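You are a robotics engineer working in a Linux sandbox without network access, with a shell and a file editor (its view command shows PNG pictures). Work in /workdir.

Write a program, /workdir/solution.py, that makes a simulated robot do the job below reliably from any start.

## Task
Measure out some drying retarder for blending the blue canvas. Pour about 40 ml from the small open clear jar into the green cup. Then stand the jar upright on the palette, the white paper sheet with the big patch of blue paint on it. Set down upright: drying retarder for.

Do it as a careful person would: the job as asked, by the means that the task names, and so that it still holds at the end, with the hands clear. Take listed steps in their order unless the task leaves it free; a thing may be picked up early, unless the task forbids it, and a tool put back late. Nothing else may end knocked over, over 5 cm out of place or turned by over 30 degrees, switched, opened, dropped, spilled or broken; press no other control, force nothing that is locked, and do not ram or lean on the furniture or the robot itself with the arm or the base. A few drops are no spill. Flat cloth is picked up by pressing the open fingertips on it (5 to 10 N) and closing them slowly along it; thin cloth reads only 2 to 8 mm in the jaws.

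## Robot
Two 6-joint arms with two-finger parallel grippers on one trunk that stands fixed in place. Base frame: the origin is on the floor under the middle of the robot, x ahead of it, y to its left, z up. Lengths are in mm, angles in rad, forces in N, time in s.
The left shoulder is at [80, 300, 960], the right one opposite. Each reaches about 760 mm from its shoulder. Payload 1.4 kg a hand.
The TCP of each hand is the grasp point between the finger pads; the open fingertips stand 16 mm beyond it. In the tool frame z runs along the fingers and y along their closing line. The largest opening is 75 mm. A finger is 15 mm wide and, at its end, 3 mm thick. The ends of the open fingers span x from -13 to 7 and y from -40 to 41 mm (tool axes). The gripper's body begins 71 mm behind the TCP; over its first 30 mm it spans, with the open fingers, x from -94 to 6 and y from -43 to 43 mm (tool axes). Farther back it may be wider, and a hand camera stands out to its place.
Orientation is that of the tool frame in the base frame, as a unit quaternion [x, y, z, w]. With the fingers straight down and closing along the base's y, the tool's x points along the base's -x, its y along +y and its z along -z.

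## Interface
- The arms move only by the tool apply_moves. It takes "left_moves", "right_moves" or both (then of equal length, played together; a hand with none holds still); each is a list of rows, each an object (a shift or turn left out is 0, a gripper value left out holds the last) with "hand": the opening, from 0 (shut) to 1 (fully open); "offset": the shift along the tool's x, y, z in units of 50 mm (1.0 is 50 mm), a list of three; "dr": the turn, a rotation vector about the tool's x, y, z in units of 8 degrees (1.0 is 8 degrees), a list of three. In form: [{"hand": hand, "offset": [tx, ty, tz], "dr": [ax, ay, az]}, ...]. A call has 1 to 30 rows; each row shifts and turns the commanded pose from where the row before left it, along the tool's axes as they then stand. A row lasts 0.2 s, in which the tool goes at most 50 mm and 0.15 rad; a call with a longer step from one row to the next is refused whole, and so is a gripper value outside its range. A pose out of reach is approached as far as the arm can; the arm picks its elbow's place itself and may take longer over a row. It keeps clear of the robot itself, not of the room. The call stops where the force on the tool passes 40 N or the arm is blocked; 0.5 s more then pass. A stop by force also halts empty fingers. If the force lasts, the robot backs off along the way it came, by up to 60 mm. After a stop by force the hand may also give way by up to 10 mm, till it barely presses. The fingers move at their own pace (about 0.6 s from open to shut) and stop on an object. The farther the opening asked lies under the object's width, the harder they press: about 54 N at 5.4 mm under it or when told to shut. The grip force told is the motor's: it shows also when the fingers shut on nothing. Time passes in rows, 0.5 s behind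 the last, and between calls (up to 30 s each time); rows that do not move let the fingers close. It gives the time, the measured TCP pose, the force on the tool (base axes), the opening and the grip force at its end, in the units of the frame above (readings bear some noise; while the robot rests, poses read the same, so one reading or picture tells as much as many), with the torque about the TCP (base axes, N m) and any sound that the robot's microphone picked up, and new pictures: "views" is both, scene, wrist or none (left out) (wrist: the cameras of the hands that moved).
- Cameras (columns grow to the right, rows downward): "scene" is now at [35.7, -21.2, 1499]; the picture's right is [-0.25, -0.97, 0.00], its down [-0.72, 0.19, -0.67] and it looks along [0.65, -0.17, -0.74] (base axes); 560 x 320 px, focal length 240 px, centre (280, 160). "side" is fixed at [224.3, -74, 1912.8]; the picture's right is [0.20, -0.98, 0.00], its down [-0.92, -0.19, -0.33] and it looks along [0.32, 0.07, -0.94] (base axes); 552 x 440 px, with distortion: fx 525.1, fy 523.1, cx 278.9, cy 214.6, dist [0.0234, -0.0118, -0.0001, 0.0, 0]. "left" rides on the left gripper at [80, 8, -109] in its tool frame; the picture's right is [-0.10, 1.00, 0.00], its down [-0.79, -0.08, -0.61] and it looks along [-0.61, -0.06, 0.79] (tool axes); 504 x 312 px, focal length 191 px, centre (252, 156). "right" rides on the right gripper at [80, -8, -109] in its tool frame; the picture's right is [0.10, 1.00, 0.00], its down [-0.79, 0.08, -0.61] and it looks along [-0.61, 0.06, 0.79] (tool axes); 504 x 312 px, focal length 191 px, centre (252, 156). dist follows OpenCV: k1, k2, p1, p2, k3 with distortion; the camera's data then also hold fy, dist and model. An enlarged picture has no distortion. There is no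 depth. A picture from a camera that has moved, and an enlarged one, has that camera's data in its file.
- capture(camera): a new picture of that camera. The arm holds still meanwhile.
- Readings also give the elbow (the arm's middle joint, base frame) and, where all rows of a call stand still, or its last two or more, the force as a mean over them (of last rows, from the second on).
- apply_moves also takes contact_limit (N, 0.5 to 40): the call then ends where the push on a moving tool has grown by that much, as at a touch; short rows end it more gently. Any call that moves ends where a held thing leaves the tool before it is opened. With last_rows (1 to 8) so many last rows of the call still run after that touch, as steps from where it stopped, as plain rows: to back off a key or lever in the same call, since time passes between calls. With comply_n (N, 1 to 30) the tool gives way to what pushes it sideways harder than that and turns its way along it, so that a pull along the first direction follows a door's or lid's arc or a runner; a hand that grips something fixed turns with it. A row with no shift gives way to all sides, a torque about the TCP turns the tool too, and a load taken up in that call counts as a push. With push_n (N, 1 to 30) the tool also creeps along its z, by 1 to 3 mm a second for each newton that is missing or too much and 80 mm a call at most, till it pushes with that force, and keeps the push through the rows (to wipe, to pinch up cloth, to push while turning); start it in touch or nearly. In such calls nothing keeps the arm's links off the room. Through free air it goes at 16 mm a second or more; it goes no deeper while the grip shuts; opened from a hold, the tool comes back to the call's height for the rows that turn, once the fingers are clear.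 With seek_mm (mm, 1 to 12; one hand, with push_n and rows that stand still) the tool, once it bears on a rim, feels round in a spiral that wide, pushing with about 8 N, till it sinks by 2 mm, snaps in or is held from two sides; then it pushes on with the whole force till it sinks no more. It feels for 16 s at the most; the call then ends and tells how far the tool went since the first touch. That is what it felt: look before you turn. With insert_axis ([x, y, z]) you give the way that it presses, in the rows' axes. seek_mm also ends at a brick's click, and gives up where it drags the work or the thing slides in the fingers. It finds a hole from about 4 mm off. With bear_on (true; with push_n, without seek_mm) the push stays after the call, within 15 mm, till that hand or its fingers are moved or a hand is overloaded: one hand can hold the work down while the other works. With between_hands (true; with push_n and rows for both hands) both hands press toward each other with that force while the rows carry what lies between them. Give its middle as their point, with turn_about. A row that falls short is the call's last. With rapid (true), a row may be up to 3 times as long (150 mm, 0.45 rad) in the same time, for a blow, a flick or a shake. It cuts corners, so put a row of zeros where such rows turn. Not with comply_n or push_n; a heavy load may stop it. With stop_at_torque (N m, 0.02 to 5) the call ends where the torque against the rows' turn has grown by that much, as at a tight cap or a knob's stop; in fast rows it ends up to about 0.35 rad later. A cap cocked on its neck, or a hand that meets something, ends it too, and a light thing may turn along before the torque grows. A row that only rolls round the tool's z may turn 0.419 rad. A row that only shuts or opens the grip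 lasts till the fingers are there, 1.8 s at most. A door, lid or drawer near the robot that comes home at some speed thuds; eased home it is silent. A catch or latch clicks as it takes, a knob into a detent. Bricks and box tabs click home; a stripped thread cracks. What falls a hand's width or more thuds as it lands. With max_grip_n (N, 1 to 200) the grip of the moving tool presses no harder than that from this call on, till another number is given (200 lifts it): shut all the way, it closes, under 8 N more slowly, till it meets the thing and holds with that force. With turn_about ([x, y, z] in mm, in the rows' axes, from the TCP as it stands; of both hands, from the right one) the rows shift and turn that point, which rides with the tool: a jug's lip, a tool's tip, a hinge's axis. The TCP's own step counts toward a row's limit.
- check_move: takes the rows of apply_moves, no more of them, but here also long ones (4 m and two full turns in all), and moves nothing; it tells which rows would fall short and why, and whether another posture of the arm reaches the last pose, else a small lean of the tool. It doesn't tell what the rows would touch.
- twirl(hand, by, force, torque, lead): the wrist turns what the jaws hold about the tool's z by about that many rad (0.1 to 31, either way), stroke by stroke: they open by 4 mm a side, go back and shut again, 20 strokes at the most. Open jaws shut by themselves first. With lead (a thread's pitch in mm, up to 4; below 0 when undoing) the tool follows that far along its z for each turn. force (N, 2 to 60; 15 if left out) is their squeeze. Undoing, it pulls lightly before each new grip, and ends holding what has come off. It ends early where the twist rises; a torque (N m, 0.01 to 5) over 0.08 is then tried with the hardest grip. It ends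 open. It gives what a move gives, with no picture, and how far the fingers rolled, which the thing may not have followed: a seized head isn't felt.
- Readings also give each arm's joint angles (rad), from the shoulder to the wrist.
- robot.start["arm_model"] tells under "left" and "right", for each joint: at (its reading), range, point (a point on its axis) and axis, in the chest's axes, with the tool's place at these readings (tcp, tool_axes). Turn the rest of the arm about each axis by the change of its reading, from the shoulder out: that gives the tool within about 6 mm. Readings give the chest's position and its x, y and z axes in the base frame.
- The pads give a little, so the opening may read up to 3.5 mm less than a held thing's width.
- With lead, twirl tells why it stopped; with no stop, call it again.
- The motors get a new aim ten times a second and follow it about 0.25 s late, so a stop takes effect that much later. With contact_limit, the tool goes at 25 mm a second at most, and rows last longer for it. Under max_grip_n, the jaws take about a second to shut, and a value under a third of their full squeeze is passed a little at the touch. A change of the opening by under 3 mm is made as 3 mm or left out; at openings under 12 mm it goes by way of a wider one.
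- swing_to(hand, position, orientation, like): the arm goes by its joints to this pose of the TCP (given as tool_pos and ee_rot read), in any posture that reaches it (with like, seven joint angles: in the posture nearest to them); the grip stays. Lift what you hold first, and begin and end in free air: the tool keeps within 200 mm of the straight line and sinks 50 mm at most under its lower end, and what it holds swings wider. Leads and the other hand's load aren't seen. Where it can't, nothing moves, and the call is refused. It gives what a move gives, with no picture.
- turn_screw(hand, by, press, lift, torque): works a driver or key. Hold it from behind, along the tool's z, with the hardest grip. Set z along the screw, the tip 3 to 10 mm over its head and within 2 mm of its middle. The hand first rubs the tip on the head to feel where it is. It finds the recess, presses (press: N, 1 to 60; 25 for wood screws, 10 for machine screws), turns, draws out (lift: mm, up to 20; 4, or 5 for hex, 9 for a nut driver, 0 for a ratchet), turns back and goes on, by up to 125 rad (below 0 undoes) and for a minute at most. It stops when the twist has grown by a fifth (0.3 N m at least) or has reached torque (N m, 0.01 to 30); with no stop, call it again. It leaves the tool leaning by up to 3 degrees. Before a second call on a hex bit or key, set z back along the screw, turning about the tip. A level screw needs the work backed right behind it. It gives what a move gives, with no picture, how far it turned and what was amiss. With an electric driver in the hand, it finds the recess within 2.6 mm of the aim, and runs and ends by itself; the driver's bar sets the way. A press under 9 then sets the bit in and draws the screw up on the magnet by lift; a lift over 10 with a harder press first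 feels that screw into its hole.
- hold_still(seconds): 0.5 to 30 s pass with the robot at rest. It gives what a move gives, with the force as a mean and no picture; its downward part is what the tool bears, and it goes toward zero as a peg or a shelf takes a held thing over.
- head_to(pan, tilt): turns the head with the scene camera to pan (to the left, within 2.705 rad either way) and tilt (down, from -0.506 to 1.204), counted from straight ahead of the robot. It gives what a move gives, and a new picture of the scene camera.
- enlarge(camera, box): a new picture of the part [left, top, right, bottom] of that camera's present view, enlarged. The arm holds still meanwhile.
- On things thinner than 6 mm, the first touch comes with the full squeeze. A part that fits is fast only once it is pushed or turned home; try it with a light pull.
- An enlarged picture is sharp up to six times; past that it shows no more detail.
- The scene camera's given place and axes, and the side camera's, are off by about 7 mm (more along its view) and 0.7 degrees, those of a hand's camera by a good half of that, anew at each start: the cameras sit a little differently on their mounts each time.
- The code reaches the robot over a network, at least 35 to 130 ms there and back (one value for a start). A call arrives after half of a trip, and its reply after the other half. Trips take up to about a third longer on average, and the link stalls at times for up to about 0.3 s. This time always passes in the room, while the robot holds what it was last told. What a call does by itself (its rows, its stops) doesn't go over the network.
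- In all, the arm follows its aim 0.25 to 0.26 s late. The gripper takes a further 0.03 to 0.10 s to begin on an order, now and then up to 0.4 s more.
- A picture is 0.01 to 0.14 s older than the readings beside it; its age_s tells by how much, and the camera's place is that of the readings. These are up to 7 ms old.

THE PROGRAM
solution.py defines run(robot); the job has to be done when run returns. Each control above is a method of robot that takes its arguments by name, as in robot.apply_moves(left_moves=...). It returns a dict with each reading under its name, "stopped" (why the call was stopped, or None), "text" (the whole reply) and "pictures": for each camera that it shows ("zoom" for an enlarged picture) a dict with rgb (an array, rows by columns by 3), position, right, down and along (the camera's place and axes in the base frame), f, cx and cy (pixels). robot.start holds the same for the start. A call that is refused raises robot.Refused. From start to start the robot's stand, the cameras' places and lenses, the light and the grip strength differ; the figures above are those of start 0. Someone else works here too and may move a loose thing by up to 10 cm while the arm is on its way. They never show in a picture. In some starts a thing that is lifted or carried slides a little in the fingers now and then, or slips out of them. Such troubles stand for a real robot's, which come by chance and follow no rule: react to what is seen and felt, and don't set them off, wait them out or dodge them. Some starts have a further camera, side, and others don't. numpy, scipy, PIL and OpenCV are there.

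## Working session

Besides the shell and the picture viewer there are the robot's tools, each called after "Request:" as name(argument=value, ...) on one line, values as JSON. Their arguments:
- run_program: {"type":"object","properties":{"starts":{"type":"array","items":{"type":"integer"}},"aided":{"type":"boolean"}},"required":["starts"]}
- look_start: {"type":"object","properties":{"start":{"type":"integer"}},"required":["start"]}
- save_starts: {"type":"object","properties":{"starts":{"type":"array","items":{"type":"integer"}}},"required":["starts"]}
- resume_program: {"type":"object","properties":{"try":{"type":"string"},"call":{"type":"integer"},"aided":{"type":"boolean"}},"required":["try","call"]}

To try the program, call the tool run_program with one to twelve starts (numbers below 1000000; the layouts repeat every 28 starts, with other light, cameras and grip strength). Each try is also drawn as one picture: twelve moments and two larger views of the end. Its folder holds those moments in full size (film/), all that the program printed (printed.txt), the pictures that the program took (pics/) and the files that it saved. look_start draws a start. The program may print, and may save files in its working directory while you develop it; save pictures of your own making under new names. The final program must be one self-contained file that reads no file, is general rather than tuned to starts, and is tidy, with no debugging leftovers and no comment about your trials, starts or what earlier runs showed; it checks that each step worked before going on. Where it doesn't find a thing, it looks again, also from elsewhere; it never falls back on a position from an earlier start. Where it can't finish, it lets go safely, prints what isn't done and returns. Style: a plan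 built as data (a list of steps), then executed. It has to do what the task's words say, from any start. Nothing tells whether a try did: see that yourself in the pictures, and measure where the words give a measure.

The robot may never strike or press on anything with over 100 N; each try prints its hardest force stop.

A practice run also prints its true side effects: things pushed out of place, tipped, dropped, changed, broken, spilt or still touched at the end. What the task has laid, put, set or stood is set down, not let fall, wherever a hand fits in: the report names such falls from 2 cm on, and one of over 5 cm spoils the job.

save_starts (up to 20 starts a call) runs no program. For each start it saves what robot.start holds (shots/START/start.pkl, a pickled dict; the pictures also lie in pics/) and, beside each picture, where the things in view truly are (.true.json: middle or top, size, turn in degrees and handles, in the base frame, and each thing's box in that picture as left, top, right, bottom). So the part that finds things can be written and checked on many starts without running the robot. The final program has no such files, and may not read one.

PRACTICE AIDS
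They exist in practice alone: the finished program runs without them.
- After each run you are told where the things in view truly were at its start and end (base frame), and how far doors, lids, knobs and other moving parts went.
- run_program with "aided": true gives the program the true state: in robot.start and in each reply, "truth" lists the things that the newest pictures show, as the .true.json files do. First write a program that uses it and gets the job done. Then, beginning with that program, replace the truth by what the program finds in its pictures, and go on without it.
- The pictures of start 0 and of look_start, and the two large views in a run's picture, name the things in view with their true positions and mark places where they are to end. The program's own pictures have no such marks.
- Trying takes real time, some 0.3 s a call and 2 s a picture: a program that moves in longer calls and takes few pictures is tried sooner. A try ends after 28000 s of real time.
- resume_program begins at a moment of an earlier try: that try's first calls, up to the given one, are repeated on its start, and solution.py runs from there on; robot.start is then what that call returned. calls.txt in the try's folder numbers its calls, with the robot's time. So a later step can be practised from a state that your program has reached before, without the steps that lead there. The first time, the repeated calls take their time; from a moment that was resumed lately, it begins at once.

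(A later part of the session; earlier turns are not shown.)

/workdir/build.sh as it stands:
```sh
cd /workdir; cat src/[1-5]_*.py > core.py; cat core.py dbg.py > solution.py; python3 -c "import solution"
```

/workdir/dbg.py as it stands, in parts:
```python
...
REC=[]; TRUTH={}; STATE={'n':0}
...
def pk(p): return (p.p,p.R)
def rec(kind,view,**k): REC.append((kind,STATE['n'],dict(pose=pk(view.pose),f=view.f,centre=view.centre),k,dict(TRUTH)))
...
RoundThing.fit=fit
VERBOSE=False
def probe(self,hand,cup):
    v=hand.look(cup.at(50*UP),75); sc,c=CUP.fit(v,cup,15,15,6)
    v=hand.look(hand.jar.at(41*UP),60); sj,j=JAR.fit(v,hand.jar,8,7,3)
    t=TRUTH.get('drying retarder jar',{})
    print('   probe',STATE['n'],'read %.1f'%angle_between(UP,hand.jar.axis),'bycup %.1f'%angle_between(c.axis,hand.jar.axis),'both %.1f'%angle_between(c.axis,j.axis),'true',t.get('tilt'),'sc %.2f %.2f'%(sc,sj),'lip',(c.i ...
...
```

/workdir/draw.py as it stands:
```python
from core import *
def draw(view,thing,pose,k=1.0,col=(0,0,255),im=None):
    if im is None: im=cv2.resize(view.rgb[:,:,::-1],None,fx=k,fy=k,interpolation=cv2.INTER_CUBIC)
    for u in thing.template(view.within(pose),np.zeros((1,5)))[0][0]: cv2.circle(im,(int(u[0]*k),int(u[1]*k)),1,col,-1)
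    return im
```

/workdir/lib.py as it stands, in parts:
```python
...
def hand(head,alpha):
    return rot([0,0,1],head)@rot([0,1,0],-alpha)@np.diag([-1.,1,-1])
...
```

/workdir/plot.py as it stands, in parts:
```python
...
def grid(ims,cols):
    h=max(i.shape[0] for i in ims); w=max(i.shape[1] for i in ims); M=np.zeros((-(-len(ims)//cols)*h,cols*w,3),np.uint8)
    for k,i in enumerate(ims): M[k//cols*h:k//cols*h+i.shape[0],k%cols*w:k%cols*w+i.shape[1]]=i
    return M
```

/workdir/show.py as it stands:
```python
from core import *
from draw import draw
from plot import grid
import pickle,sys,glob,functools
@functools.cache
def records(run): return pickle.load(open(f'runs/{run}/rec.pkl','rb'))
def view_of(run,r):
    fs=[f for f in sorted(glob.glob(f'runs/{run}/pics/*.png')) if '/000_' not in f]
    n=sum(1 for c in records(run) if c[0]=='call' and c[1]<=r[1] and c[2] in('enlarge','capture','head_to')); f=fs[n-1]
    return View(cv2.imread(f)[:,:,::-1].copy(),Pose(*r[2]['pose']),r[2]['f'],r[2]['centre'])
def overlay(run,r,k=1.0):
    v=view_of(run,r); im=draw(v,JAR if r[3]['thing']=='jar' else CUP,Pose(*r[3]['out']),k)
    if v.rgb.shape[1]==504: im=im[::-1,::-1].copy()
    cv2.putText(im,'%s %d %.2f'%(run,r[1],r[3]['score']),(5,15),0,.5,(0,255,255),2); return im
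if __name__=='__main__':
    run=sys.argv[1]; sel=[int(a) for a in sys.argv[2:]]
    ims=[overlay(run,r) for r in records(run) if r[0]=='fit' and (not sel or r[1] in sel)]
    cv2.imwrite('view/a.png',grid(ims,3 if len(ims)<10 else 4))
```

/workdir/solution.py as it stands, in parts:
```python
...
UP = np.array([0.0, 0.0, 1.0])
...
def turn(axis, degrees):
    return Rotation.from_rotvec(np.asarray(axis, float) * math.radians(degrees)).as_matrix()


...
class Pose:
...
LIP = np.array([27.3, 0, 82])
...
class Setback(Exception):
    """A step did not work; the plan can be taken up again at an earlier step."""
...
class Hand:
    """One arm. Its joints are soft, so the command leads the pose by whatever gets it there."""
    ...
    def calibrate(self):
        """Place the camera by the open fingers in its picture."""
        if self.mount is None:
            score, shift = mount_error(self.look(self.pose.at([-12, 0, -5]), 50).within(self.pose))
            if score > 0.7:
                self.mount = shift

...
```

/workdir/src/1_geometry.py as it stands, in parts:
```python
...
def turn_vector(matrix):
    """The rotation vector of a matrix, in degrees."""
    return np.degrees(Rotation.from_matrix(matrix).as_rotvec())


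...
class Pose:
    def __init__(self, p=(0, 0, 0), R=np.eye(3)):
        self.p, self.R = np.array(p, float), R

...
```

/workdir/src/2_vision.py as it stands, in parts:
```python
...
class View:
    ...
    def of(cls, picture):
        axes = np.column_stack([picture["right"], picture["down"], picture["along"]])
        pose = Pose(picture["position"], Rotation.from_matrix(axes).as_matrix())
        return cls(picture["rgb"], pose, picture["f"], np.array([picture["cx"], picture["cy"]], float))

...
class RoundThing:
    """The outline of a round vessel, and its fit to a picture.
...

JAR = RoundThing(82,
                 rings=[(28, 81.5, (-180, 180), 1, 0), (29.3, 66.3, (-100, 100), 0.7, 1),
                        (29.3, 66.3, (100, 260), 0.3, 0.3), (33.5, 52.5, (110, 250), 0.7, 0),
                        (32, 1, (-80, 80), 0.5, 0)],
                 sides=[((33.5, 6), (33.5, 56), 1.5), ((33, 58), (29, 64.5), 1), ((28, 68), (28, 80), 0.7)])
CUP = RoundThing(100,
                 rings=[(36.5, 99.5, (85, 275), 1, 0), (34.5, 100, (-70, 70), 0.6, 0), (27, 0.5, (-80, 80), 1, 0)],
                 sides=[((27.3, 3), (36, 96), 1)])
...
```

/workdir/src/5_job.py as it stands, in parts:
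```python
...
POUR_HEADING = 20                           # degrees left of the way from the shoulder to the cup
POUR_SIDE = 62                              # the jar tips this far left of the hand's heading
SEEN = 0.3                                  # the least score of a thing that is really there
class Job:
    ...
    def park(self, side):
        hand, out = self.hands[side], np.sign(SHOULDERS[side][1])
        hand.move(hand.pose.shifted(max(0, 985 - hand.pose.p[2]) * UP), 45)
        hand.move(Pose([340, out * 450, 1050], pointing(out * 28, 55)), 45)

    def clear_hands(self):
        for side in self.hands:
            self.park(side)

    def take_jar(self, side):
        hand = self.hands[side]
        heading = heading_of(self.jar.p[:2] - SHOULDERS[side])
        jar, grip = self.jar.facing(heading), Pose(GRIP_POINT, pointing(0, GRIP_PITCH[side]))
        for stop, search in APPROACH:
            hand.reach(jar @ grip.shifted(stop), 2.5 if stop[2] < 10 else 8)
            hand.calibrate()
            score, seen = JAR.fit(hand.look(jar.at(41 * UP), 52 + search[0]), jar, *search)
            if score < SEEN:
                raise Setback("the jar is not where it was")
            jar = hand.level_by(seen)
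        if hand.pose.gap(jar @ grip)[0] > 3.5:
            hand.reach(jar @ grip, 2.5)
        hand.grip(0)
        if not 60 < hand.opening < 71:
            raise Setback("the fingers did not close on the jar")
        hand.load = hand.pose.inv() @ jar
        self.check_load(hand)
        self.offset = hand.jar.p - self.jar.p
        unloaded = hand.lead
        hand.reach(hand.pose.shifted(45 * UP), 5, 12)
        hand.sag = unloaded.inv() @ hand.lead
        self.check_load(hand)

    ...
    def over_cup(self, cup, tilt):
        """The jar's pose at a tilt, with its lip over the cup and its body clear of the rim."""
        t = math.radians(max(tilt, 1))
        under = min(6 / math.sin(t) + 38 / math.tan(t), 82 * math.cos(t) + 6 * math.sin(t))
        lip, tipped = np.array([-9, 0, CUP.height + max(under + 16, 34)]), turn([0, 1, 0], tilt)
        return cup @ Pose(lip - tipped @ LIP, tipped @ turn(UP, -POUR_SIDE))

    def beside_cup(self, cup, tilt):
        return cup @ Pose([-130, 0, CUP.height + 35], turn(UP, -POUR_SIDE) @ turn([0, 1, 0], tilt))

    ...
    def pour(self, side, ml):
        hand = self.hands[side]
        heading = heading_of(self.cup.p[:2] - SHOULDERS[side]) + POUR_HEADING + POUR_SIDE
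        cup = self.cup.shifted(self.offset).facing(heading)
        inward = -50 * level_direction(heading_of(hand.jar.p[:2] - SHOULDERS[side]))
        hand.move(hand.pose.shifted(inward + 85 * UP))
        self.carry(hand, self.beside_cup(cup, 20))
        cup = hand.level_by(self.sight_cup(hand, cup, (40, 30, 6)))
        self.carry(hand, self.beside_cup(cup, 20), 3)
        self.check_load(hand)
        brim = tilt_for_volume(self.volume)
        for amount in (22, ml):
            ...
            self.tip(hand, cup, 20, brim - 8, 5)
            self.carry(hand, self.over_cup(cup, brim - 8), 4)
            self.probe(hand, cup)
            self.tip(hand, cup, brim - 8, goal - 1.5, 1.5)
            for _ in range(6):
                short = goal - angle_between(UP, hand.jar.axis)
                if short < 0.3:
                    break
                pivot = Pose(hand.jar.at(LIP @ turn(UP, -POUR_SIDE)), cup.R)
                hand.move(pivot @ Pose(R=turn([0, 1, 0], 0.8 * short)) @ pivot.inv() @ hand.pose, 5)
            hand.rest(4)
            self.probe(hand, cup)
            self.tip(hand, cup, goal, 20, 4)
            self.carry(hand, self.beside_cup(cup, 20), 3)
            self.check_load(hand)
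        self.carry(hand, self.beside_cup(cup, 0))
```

```bash
cd /workdir; python3 - <<'E'
s=open('src/2_vision.py').read()
a=s.index('JAR = RoundThing'); b=s.index('CUP = RoundThing')
s=s[:a]+'''JAR = RoundThing(82,
                 rings=[(27.8, 81.4, (-180, 180), 1, 0), (29.2, 66, (-100, 100), 0.7, 1),
                        (27.8, 66.8, (100, 260), 0.3, 0.3), (33.5, 51.8, (110, 250), 0.7, 0),
                        (32.5, 1, (-80, 80), 0.5, 0)],
                 sides=[((33.5, 6), (33.5, 56), 1.5), ((32.2, 58), (28.2, 64.5), 1), ((28.8, 68), (28.8, 80), 0.7)])
'''+s[b:]
open('src/2_vision.py','w').write(s)
s=open('src/5_job.py').read()
s=s.replace("return cup @ Pose(lip - tipped @ LIP, tipped @ turn(UP, -POUR_SIDE))","return cup @ Pose(R=turn(UP, POUR_HEADING + POUR_SIDE)) @ Pose(lip - tipped @ LIP, tipped @ turn(UP, -POUR_SIDE))")
s=s.replace("Pose([-130, 0, CUP.height + 35], turn(UP, -POUR_SIDE) @ turn([0, 1, 0], tilt))","Pose([-100, -105, CUP.height + 35], turn(UP, -12) @ turn([0, 1, 0], tilt))")
s=s.replace("SHOULDERS[side]) + POUR_HEADING + POUR_SIDE\n","SHOULDERS[side])\n")
s=s.replace("LIP @ turn(UP, -POUR_SIDE)), cup.R)","LIP @ turn(UP, -POUR_SIDE)), cup.R @ turn(UP, POUR_HEADING + POUR_SIDE))")
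s=s.replace('''        for side in self.hands:
            self.park(side)''','''        for side, hand in self.hands.items():
            hand.calibrate()
            self.park(side)''')
s=s.replace("if score < SEEN:\n                raise Setback(\"the jar is not","if score < 0.22:\n                raise Setback(\"the jar is not")
open('src/5_job.py','w').write(s)
s=open('dbg.py').read()
s=s.replace("def probe(","""_play=Hand.play
def play(self,rows):
    try: _play(self,rows)
    finally: REC.append(('cmd',STATE['n'],self.side,pk(self.command),pk(self.reading),self.skew,None if self.load is None else pk(self.load)))
Hand.play=play
_me=mount_error
def mount_error(v):
    r=_me(v); REC.append(('mount',STATE['n'],r))
    if VERBOSE or r[0]<.8: print('   mount %.2f'%r[0],r[1])
    return r
def probe(""")
open('dbg.py','w').write(s)
E
sh build.sh; sed -i 's/^VERBOSE=False/VERBOSE=True/' solution.py; python3 - <<'E'
import pickle
for r in pickle.load(open('/workdir/runs/011_start0/rec.pkl','rb')):
    if r[0]=='call' and 19<r[1]<34 and 'time' in r[3]: print(r[1],r[3]['left_tool_pos'],r[3]['left_contact_force'],r[3]['left_opening'],r[4]['centre'],r[4]['tilt'])
E
```

```text
20 [549.6, -126.8, 903.5] [-9.5, 7.8, -0.8] 74.9 [544.0, -121.0, 901.0] 0
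21 [551.0, -125.8, 901.3] [-5.8, 4.2, 0.1] 74.9 [544.0, -121.0, 901.0] 0
23 [548.7, -124.3, 897.0] [-0.8, 1.5, -0.6] 74.9 [544.0, -121.0, 901.0] 0
24 [546.5, -123.7, 894.2] [6.9, -5.8, 0.1] 74.9 [544.0, -121.0, 901.0] 0
25 [546.6, -124.4, 897.4] [5.3, -4.6, -0.7] 74.9 [544.0, -121.0, 901.0] 0
26 [547.9, -124.9, 898.1] [-1.8, 1.1, -3.3] 74.9 [544.0, -121.0, 901.0] 0
27 [547.4, -125.0, 898.5] [2.0, -2.2, 0.9] 65.7 [544.0, -120.0, 901.0] 0
29 [545.4, -123.0, 937.4] [-6.7, 5.5, -4.0] 65.7 [542.0, -119.0, 940.0] 1
30 [548.6, -126.3, 952.8] [10.0, -9.5, 1.7] 65.7 [545.0, -122.0, 955.0] 1
31 [548.0, -124.2, 945.2] [4.2, -3.0, 1.5] 65.7 [544.0, -121.0, 948.0] 0
33 [514.1, -94.1, 1020.6] [6.0, -4.9, 1.9] 65.7 [511.0, -91.0, 1024.0] 1
```

Request:
run_program(starts=[0], aided=true)

```text
start 0: the program crashed; ended at 45 s after 38 calls; force stops 0; side effects: retarder is still touched; picture: runs/012_start0/film.png
truly, at the start (base frame, mm): drying retarder jar middle [543.0, -119.0, 901.0], turned 82.0 degrees; mixing cup middle [580.0, 200.0, 910.0], turned 90.0 degrees; palette sheet middle [645.0, -324.0, 862.0], its own corners [[823.0, -362.0, 860.0], [622.0, -143.0, 860.0], [476.0, -287.0, 896.0], [668.0, -504.0, 860.0]], 100% lying open; reading glasses middle [523.0, 309.0, 876.0], turned 139.0 degrees; glasses right arm middle [527.0, 321.0, 865.0], turned to 0.0 degrees (shut 0.0, open 87.0); glasses left arm middle [541.0, 321.0, 865.0], turned to -0.0 degrees (shut 0.0, open 77.0); blue flat brush middle [490.0, 189.0, 866.0], turned -94.0 degrees; blue flat brush bristles middle [483.0, 84.0, 864.0], turned to 0.3 degrees (shut 0.0, open 55.0); rinse water tub middle [695.0, 331.0, 919.0], turned 147.0 degrees; drying retarder jar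 lid middle [615.0, -519.0, 867.0], turned 90.0 degrees; clear dust cap middle [712.0, -470.0, 876.0], turned 90.0 degrees; titanium white tube cap middle [775.0, -486.0, 880.0], turned 78.0 degrees; titanium white paint tube middle [757.0, -548.0, 871.0], turned 78.0 degrees; mist bottle middle [836.0, 242.0, 897.0], turned -20.0 degrees; mist bottle pump head middle [836.0, 242.0, 907.0], turned -20.0 degrees; mist bottle button middle [836.0, 242.0, 957.0], slid to -0.0 (shut 0.0, open 6.0)
truly, at the end (base frame, mm): drying retarder jar middle [615.0, 181.0, 1033.0], turned 133.0 degrees; mixing cup middle [580.0, 200.0, 910.0], turned 90.0 degrees; palette sheet middle [645.0, -324.0, 862.0], its own corners [[823.0, -362.0, 860.0], [622.0, -143.0, 860.0], [476.0, -287.0, 896.0], [668.0, -504.0, 860.0]], 100% lying open; rinse water tub middle [695.0, 331.0, 919.0], turned 147.0 degrees; blue flat brush middle [490.0, 189.0, 866.0], turned -94.0 degrees; reading glasses middle [523.0, 309.0, 876.0], turned 139.0 degrees; glasses left arm middle [541.0, 321.0, 865.0], turned to -0.0 degrees (shut 0.0, open 77.0); glasses right arm middle [527.0, 321.0, 865.0], turned to 0.0 degrees (shut 0.0, open 87.0); blue flat brush bristles middle [483.0, 84.0, 864.0], turned to 0.3 degrees (shut 0.0, open 55.0); mist bottle button middle [836.0, 242.0, 957.0], slid to -0.0 (shut 0.0, open 6.0); mist bottle pump head middle [836.0, 242.0, 907.0], turned -20.0 degrees; mist bottle middle [836.0, 242.0, 897.0], turned -20.0 degrees; drying retarder jar lid middle [615.0, -519.0, 867.0], turned 90.0 degrees; black canvas label middle [924.0, 175.0, 861.0], its own corners [[911.0, 86.0, 868.0], [994.0, 234.0, 860.0], [938.0, 265.0, 860.0], [855.0, 117.0, 869.0]], 100% lying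 open; blue canvas middle [828.0, -100.0, 878.0], turned 131.0 degrees; clear dust cap middle [712.0, -470.0, 876.0], turned 90.0 degrees
truly, parts that move: glasses right arm turns from 0 (shut) to 87 (open) degrees: 0 at the start, 0 to 0 on the way, 0 at the end; glasses left arm turns from 0 (shut) to 77 (open) degrees: -0 at the start, -0 to -0 on the way, -0 at the end; blue flat brush bristles turns from 0 (shut) to 55 (open) degrees: 0.3 at the start, 0.3 to 0.3 on the way, 0.3 at the end; mist bottle button slides from 0 (shut) to 6 (open) mm: -0 at the start, -0 to -0 on the way, -0 at the end
.90 [ 8.3  0.2 -4.3]
   fit 8 cup 0.63 [-26.4 -10.1  16.8] [0. 0.]
   fit 10 jar 0.48 [1.  0.4 0.1] [0. 0.]
survey 10 vol 89.5 jar [ 546.  -119.6  867.4] spot [ 589.9 -292.5  867.3] [543.0, -119.0, 901.0]
   fit 12 jar 0.41 [ 3.2 -7.9 -0.8] [-1.9 -1.3]
   fit 15 jar 0.34 [1.6 2.  2. ] [-0.2  0.2]
   fit 18 jar 0.36 [-1.8  0.5  0.7] [0.2 0.7]
   fit 23 jar 0.34 [-1.4 -1.6  0.2] [-0.3 -0.2]
   fit 28 jar 0.35 [-1.5 -0.3  1.4] [-0.5  1.2]
   fit 30 jar 0.35 [0.3 0.4 0.1] [ 0.7 -0.6]
take_jar 30 tcp in jar [ 5.6 -0.8 33.8] skew [-1.4  0.6  1.8] mount [-2.3  3.6  8.4] sag [ 1.2 -0.5  3.8] open 65.3
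   fit 34 cup 0.62 [-2.6  6.5 -4.2] [0.2 0.5]
   fit 36 jar 0.37 [-2.8 -0.7 -0.9] [-0.2 -0.4]
t 45.2
Traceback (most recent call last):
  File "solution.py", line 736, in run
    getattr(job,name)(*a); t=TRUTH.get('drying retarder jar',{})
    ~~~~~~~~~~~~~~~~~^^^^
  File "solution.py", line 667, in pour
    self.carry(hand, self.over_cup(cup, 20))
    ~~~~~~~~~~^^^^^^^^^^^^^^^^^^^^^^^^^^^^^^
  File "solution.py", line 601, in carry
    hand.reach(jar_pose @ hand.load.inv(), within, pace)
    ~~~~~~~~~~^^^^^^^^^^^^^^^^^^^^^^^^^^^^^^^^^^^^^^^^^^
  File "solution.py", line 452, in reach
    self.move(target, pace)
    ~~~~~~~~~^^^^^^^^^^^^^^
  File "solution.py", line 447, in move
    self.follow([self.pose.toward(target, share) for share in eased(count)])
    ~~~~~~~~~~~^^^^^^^^^^^^^^^^^^^^^^^^^^^^^^^^^^^^^^^^^^^^^^^^^^^^^^^^^^^^^
  File "solution.py", line 441, in follow
    self.send([Pose(pose.p + shift, rotation @ pose.R) for pose in path])
    ~~~~~~~~~^^^^^^^^^^^^^^^^^^^^^^^^^^^^^^^^^^^^^^^^^^^^^^^^^^^^^^^^^^^^
  File "solution.py", line 437, in send
    self.play(rows[first:first + 30])
    ~~~~~~~~~^^^^^^^^^^^^^^^^^^^^^^^^
  File "solution.py", line 718, in play
    try: _play(self,rows)
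         ~~~~~^^^^^^^^^^^
  File "solution.py", line 423, in play
    reply = self.robot.apply_moves(**{self.side + "_moves": rows})
  File "solution.py", line 699, in f
    r=getattr(s._r,n)(**k); STATE['n']+=1; s.see(r)
Refused: 1190805504.0 is not a number from -30 to 30
```

```bash
cd /workdir; python3 - <<'E'
s=open('src/1_geometry.py').read()
s=s.replace("self.p, self.R = np.array(p, float), R","self.p, self.R = np.array(p, float), Rotation.from_matrix(R).as_matrix()")
open('src/1_geometry.py','w').write(s)
s=open('src/2_vision.py').read()
s=s.replace('''        pose = Pose(picture["position"], Rotation.from_matrix(axes).as_matrix())
        return cls(picture["rgb"], pose, picture["f"], np.array([picture["cx"], picture["cy"]], float))''','''        centre = np.array([picture["cx"], picture["cy"]], float)
        return cls(picture["rgb"], Pose(picture["position"], axes), picture["f"], centre)''')
open('src/2_vision.py','w').write(s)
E
sh build.sh; cat > leads.py <<'E'
from show import *
np.set_printoptions(precision=1,suppress=True,linewidth=200)
R=records(sys.argv[1]); a,b=map(int,sys.argv[2:4]); C={r[1]:r for r in R if r[0]=='call'}
for r in R:
    if r[0]=='cmd' and a<=r[1]<=b:
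        c=C[r[1]]; T=c[4] or {}
        print(r[1],r[2][0],c[3]['time'],r[4][0],'lead',r[3][0]-r[4][0],turn_vector(r[3][1]@r[4][1].T),'F',c[3][r[2]+'_contact_force'],c[3][r[2]+'_opening'],T.get('centre'),T.get('tilt'))
E
python3 leads.py 012_start0 9 37
```

```text
11 l 17.5 [494.5 -71.  998.4] lead [-0.6 -2.9 -3.6] [ 0.4  0.4 -0.4] F [-2.8, 4.0, -0.8] 74.9 [543.0, -119.0, 901.0] 0
13 l 20.9 [496.5 -82.7 909. ] lead [-2.6 -0.4 -7.8] [ 0.2  0.8 -0.2] F [-2.5, 2.5, 1.2] 74.9 [543.0, -119.0, 901.0] 0
14 l 21.8 [495.9 -80.  903.3] lead [-3.2 -0.9 -6.5] [ 0.2  0.9 -0.2] F [-1.1, 1.1, -0.4] 74.9 [543.0, -119.0, 901.0] 0
16 l 23.1 [ 520.7 -101.8  900.1] lead [-0.6 -0.8 -4.2] [ 0.2  1.1 -0.1] F [-7.7, 7.0, -0.7] 74.9 [543.0, -119.0, 901.0] 0
17 l 23.9 [ 521.9 -103.5  901.6] lead [ 1.3  0.6 -4. ] [0.2 0.7 0. ] F [-6.1, 3.8, -0.7] 74.9 [543.0, -119.0, 901.0] 0
19 l 25.1 [ 551.5 -125.1  904.1] lead [-0.9  1.3 -6.1] [ 0.4  0.8 -0.2] F [-11.5, 9.3, -1.2] 74.9 [543.0, -119.0, 901.0] 0
20 l 25.9 [ 550.4 -126.   904.3] lead [-1.1  2.8 -8.5] [0.7 0.7 0.1] F [0.6, -0.4, 1.3] 74.9 [543.0, -119.0, 901.0] 0
21 l 26.7 [ 548.9 -124.6  899.4] lead [ 0.2  3.  -6.1] [0.6 0.3 0. ] F [6.8, -5.7, -0.3] 74.9 [543.0, -119.0, 901.0] 0
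22 l 27.4 [ 549.8 -123.6  898.7] lead [ 0.7  2.1 -3. ] [ 0.2 -0.1 -0. ] F [-0.9, 1.0, -0.1] 74.9 [543.0, -119.0, 901.0] 0
24 l 28.4 [ 548.2 -123.1  892.2] lead [0.1 1.1 7. ] [-0.5 -0.5  0.1] F [9.1, -8.3, -0.5] 74.9 [543.0, -119.0, 901.0] 0
25 l 29.2 [ 548.4 -122.9  897.9] lead [-0.1 -0.5 11.1] [-0.8 -0.7 -0. ] F [-2.2, 2.2, -2.1] 74.9 [543.0, -119.0, 901.0] 0
26 l 30.0 [ 548.  -124.2  902.3] lead [ 0.1 -0.8 10.8] [-0.9 -0.5 -0.1] F [1.5, -1.7, -1.4] 74.9 [543.0, -119.0, 901.0] 0
27 l 31.4 [ 546.7 -124.4  903.2] lead [ 1.4 -0.6  9.9] [-0.9 -0.9 -0.1] F [1.3, -1.0, 0.2] 65.3 [543.0, -117.0, 901.0] 0
29 l 33.5 [ 546.1 -122.7  950.9] lead [ 2.  -2.3  7.2] [-0.9 -1.  -0.1] F [-1.2, 0.1, -0.7] 65.3 [542.0, -117.0, 949.0] 0
31 l 35.4 [ 510.9  -91.4 1026.3] lead [-0.6 -0.8 17. ] [-1.5 -1.6  0. ] F [8.4, -6.7, 1.2] 65.3 [507.0, -86.0, 1025.0] 1
32 l 38.5 [ 473.5  103.4 1040.7] lead [-0.5  8.3 10.4] [-0.8 -1.1  0. ] F [6.8, -3.8, 2.1] 65.3 [469.0, 105.0, 1045.0] 19
33 l 39.3 [ 472.3  106.4 1033.3] lead [2.3 8.2 9.1] [-0.7 -1.7  0.4] F [6.3, -3.6, 2.9] 65.3 [468.0, 107.0, 1038.0] 20
35 l 41.4 [ 475.7  113.6 1028.5] lead [2.  9.1 8.9] [-0.5 -1.7  0.2] F [6.1, -3.8, 2.3] 65.3 [471.0, 115.0, 1033.0] 20
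37 l 45.2 [ 621.8  181.8 1029.3] lead [1.5e+08 1.6e+08 2.4e+09] [-0.6 -1.2  0.8] F [-13.5, 2.2, -7.5] 65.3 [615.0, 181.0, 1033.0] 20Traceback (most recent call last):
  File "/workdir/leads.py", line 7, in <module>
    print(r[1],r[2][0],c[3]['time'],r[4][0],'lead',r[3][0]-r[4][0],turn_vector(r[3][1]@r[4][1].T),'F',c[3][r[2]+'_contact_force'],c[3][r[2]+'_opening'],T.get('centre'),T.get('tilt'))
                                                                   ~~~~~~~~~~~^^^^^^^^^^^^^^^^^^^
  File "/workdir/core.py", line 28, in turn_vector
    return np.degrees(Rotation.from_matrix(matrix).as_rotvec())
                      ~~~~~~~~~~~~~~~~~~~~^^^^^^^^
  File "scipy/spatial/transform/_rotation.pyx", line 1143, in scipy.spatial.transform._rotation.Rotation.from_matrix
ValueError: Non-positive determinant (left-handed or null coordinate frame) in rotation matrix 0: [[1.7e+94 9.7e+93 1.9e+95]
 [1.8e+94 1.0e+94 2.1e+95]
 [2.8e+95 1.6e+95 3.1e+96]].
```

Request:
run_program(starts=[0], aided=true)

```text
start 0: the program ran to its end; ended at 166 s after 123 calls; force stops 0; side effects: none; picture: runs/013_start0/film.png
truly, at the start (base frame, mm): drying retarder jar middle [543.0, -119.0, 901.0], turned 82.0 degrees; mixing cup middle [580.0, 200.0, 910.0], turned 90.0 degrees; palette sheet middle [645.0, -324.0, 862.0], its own corners [[823.0, -362.0, 860.0], [622.0, -143.0, 860.0], [476.0, -287.0, 896.0], [668.0, -504.0, 860.0]], 100% lying open; reading glasses middle [523.0, 309.0, 876.0], turned 139.0 degrees; glasses right arm middle [527.0, 321.0, 865.0], turned to 0.0 degrees (shut 0.0, open 87.0); glasses left arm middle [541.0, 321.0, 865.0], turned to -0.0 degrees (shut 0.0, open 77.0); blue flat brush middle [490.0, 189.0, 866.0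], turned -94.0 degrees; blue flat brush bristles middle [483.0, 84.0, 864.0], turned to 0.3 degrees (shut 0.0, open 55.0); rinse water tub middle [695.0, 331.0, 919.0], turned 147.0 degrees; drying retarder jar lid middle [615.0, -519.0, 867.0], turned 90.0 degrees; clear dust cap middle [712.0, -470.0, 876.0], turned 90.0 degrees; titanium white tube cap middle [775.0, -486.0, 880.0], turned 78.0 degrees; titanium white paint tube middle [757.0, -548.0, 871.0], turned 78.0 degrees; mist bottle middle [836.0, 242.0, 897.0], turned -20.0 degrees; mist bottle pump head middle [836.0, 242.0, 907.0], turned -20.0 degrees; mist bottle button middle [836.0, 242.0, 957.0], slid to -0.0 (shut 0.0, open 6.0)
truly, at the end (base frame, mm): drying retarder jar middle [588.0, -285.0, 901.0], turned 63.0 degrees; mixing cup middle [580.0, 200.0, 910.0], turned 89.0 degrees; palette sheet middle [645.0, -324.0, 861.0], its own corners [[822.0, -365.0, 860.0], [624.0, -144.0, 860.0], [475.0, -286.0, 894.0], [666.0, -505.0, 860.0]], 100% lying open; reading glasses middle [523.0, 309.0, 876.0], turned 139.0 degrees; glasses right arm middle [527.0, 321.0, 865.0], turned to 0.0 degrees (shut 0.0, open 87.0); glasses left arm middle [541.0, 321.0, 865.0], turned to -0.0 degrees (shut 0.0, open 77.0); drying retarder jar lid middle [615.0, -519.0, 867.0], turned 90.0 degrees; blue flat brush middle [490.0, 189.0, 866.0], turned -94.0 degrees; rinse water tub middle [695.0, 331.0, 919.0], turned 147.0 degrees; clear dust cap middle [712.0, -471.0, 876.0], turned 91.0 degrees; blue flat brush bristles middle [483.0, 84.0, 864.0], turned to 0.3 degrees (shut 0.0, open 55.0)
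truly, parts that move: glasses right arm turns from 0 (shut) to 87 (open) degrees: 0 at the start, 0 to 0 on the way, 0 at the end; glasses left arm turns from 0 (shut) to 77 (open) degrees: -0 at the start, -0 to -0 on the way, -0 at the end; blue flat brush bristles turns from 0 (shut) to 55 (open) degrees: 0.3 at the start, 0.3 to 0.3 on the way, 0.3 at the end; mist bottle button slides from 0 (shut) to 6 (open) mm: -0 at the start, -0 to -0 on the way, -0 at the end
   mount 0.78 [-2.3  3.6  8.4]
survey 10 vol 89.1 jar [ 546.8 -119.8  866.5] spot [ 590.6 -292.8  866.7] [543.0, -119.0, 901.0]
take_jar 28 tcp in jar [ 5.1 -0.8 34.5] skew [-1.5  0.7  1.9] mount [-2.3  3.6  8.4] sag [-0.2  0.1  0.9] open 65.3
   probe 40 read 56.2 bycup 56.3 both 56.7 true 56 sc 0.42 0.38 lip [ -2.1  -4.9 144.4]
   probe 46 read 69.4 bycup 69.1 both 68.9 true 69 sc 0.37 0.37 lip [ -3.2  -8.6 142.6]
   probe 57 read 56.0 bycup 56.3 both 57.1 true 56 sc 0.44 0.39 lip [ -1.6  -6.7 151.5]
   probe 62 read 74.5 bycup 75.8 both 77.5 true 75 sc 0.31 0.38 lip [ -0.8  -8.9 137.3]
survey 90 vol 55.4 jar [ 550.2 -118.1  865.7] spot [ 589.8 -292.5  867.4] [546.0, -117.0, 901.0]
take_jar 107 tcp in jar [ 5.6  0.9 32.6] skew [ 3.4  4.8 -2.5] mount [ 8.3  0.2 -4.4] sag [-17.1   1.8 -10. ] open 65.3
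survey 123 vol 167.5 jar [ 594.3 -286.   864.9] spot [ 621.4 -273.3  866.8] [588.0, -285.0, 901.0]
t 164.8
```

View /workdir/runs/013_start0/film.png

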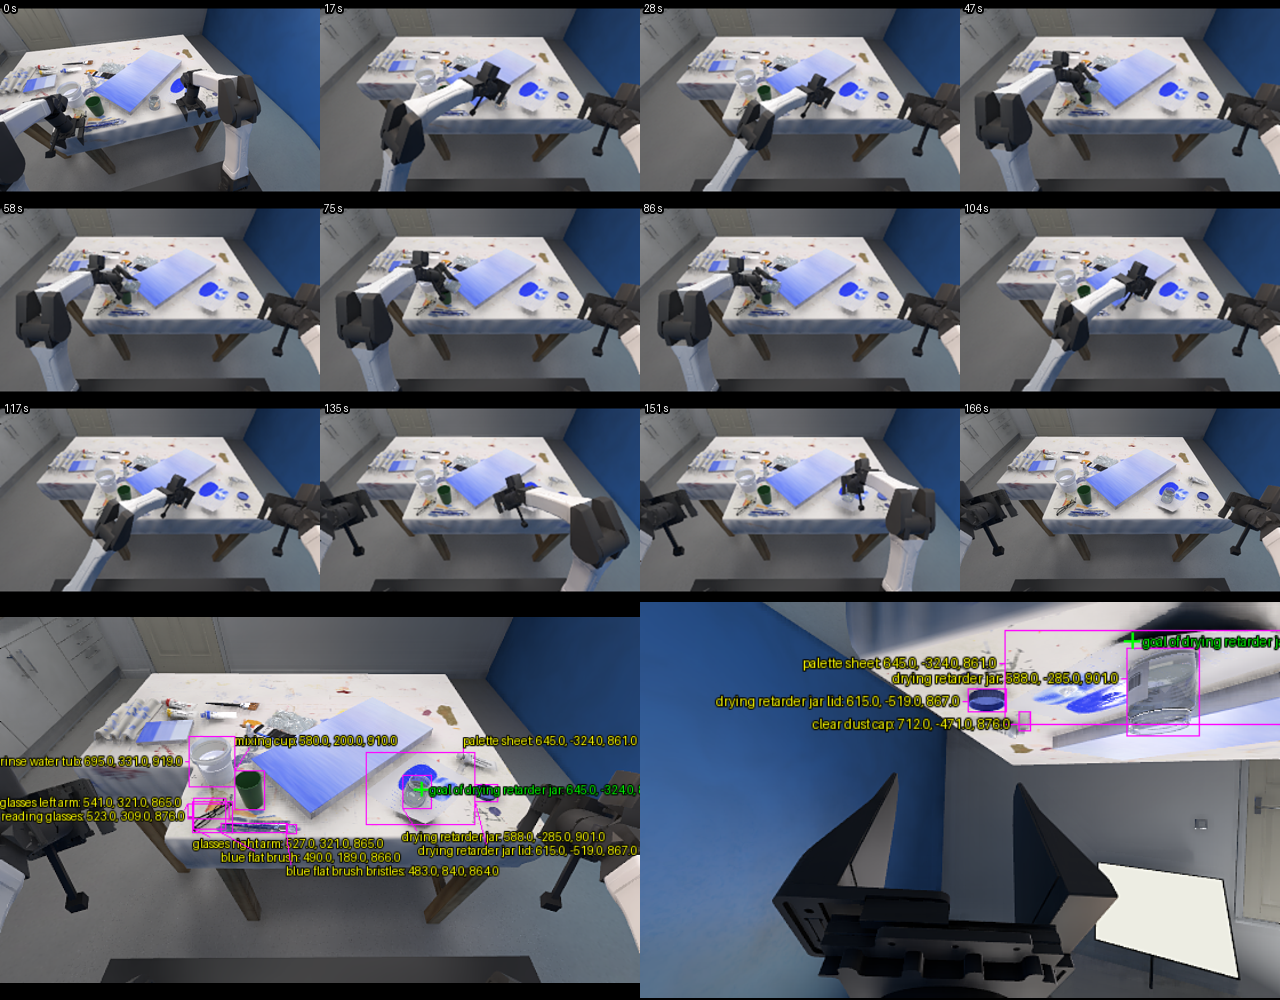

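```bash
cd /workdir; python3 - <<'E'
from show import *
R=[r for r in records('013_start0') if r[0]=='fit' and 29<r[1]<72]
print([(r[1],r[3]['thing']) for r in R])
ims=[]
for r in R:
    if r[3]['thing']=='jar' and r[3]['search'][0]==10:
        ims.append(view_of('013_start0',r).rgb[::-1,::-1,::-1].copy())
for r in R:
    if r[3]['thing']=='cup' and len(ims)<6: ims.append(overlay('013_start0',r))
cv2.imwrite('view/a.png',grid(ims,3))
E
```

```text
[(32, 'cup'), (34, 'jar'), (39, 'cup'), (40, 'jar'), (45, 'cup'), (46, 'jar'), (52, 'jar'), (56, 'cup'), (57, 'jar'), (61, 'cup'), (62, 'jar'), (68, 'jar')]
```

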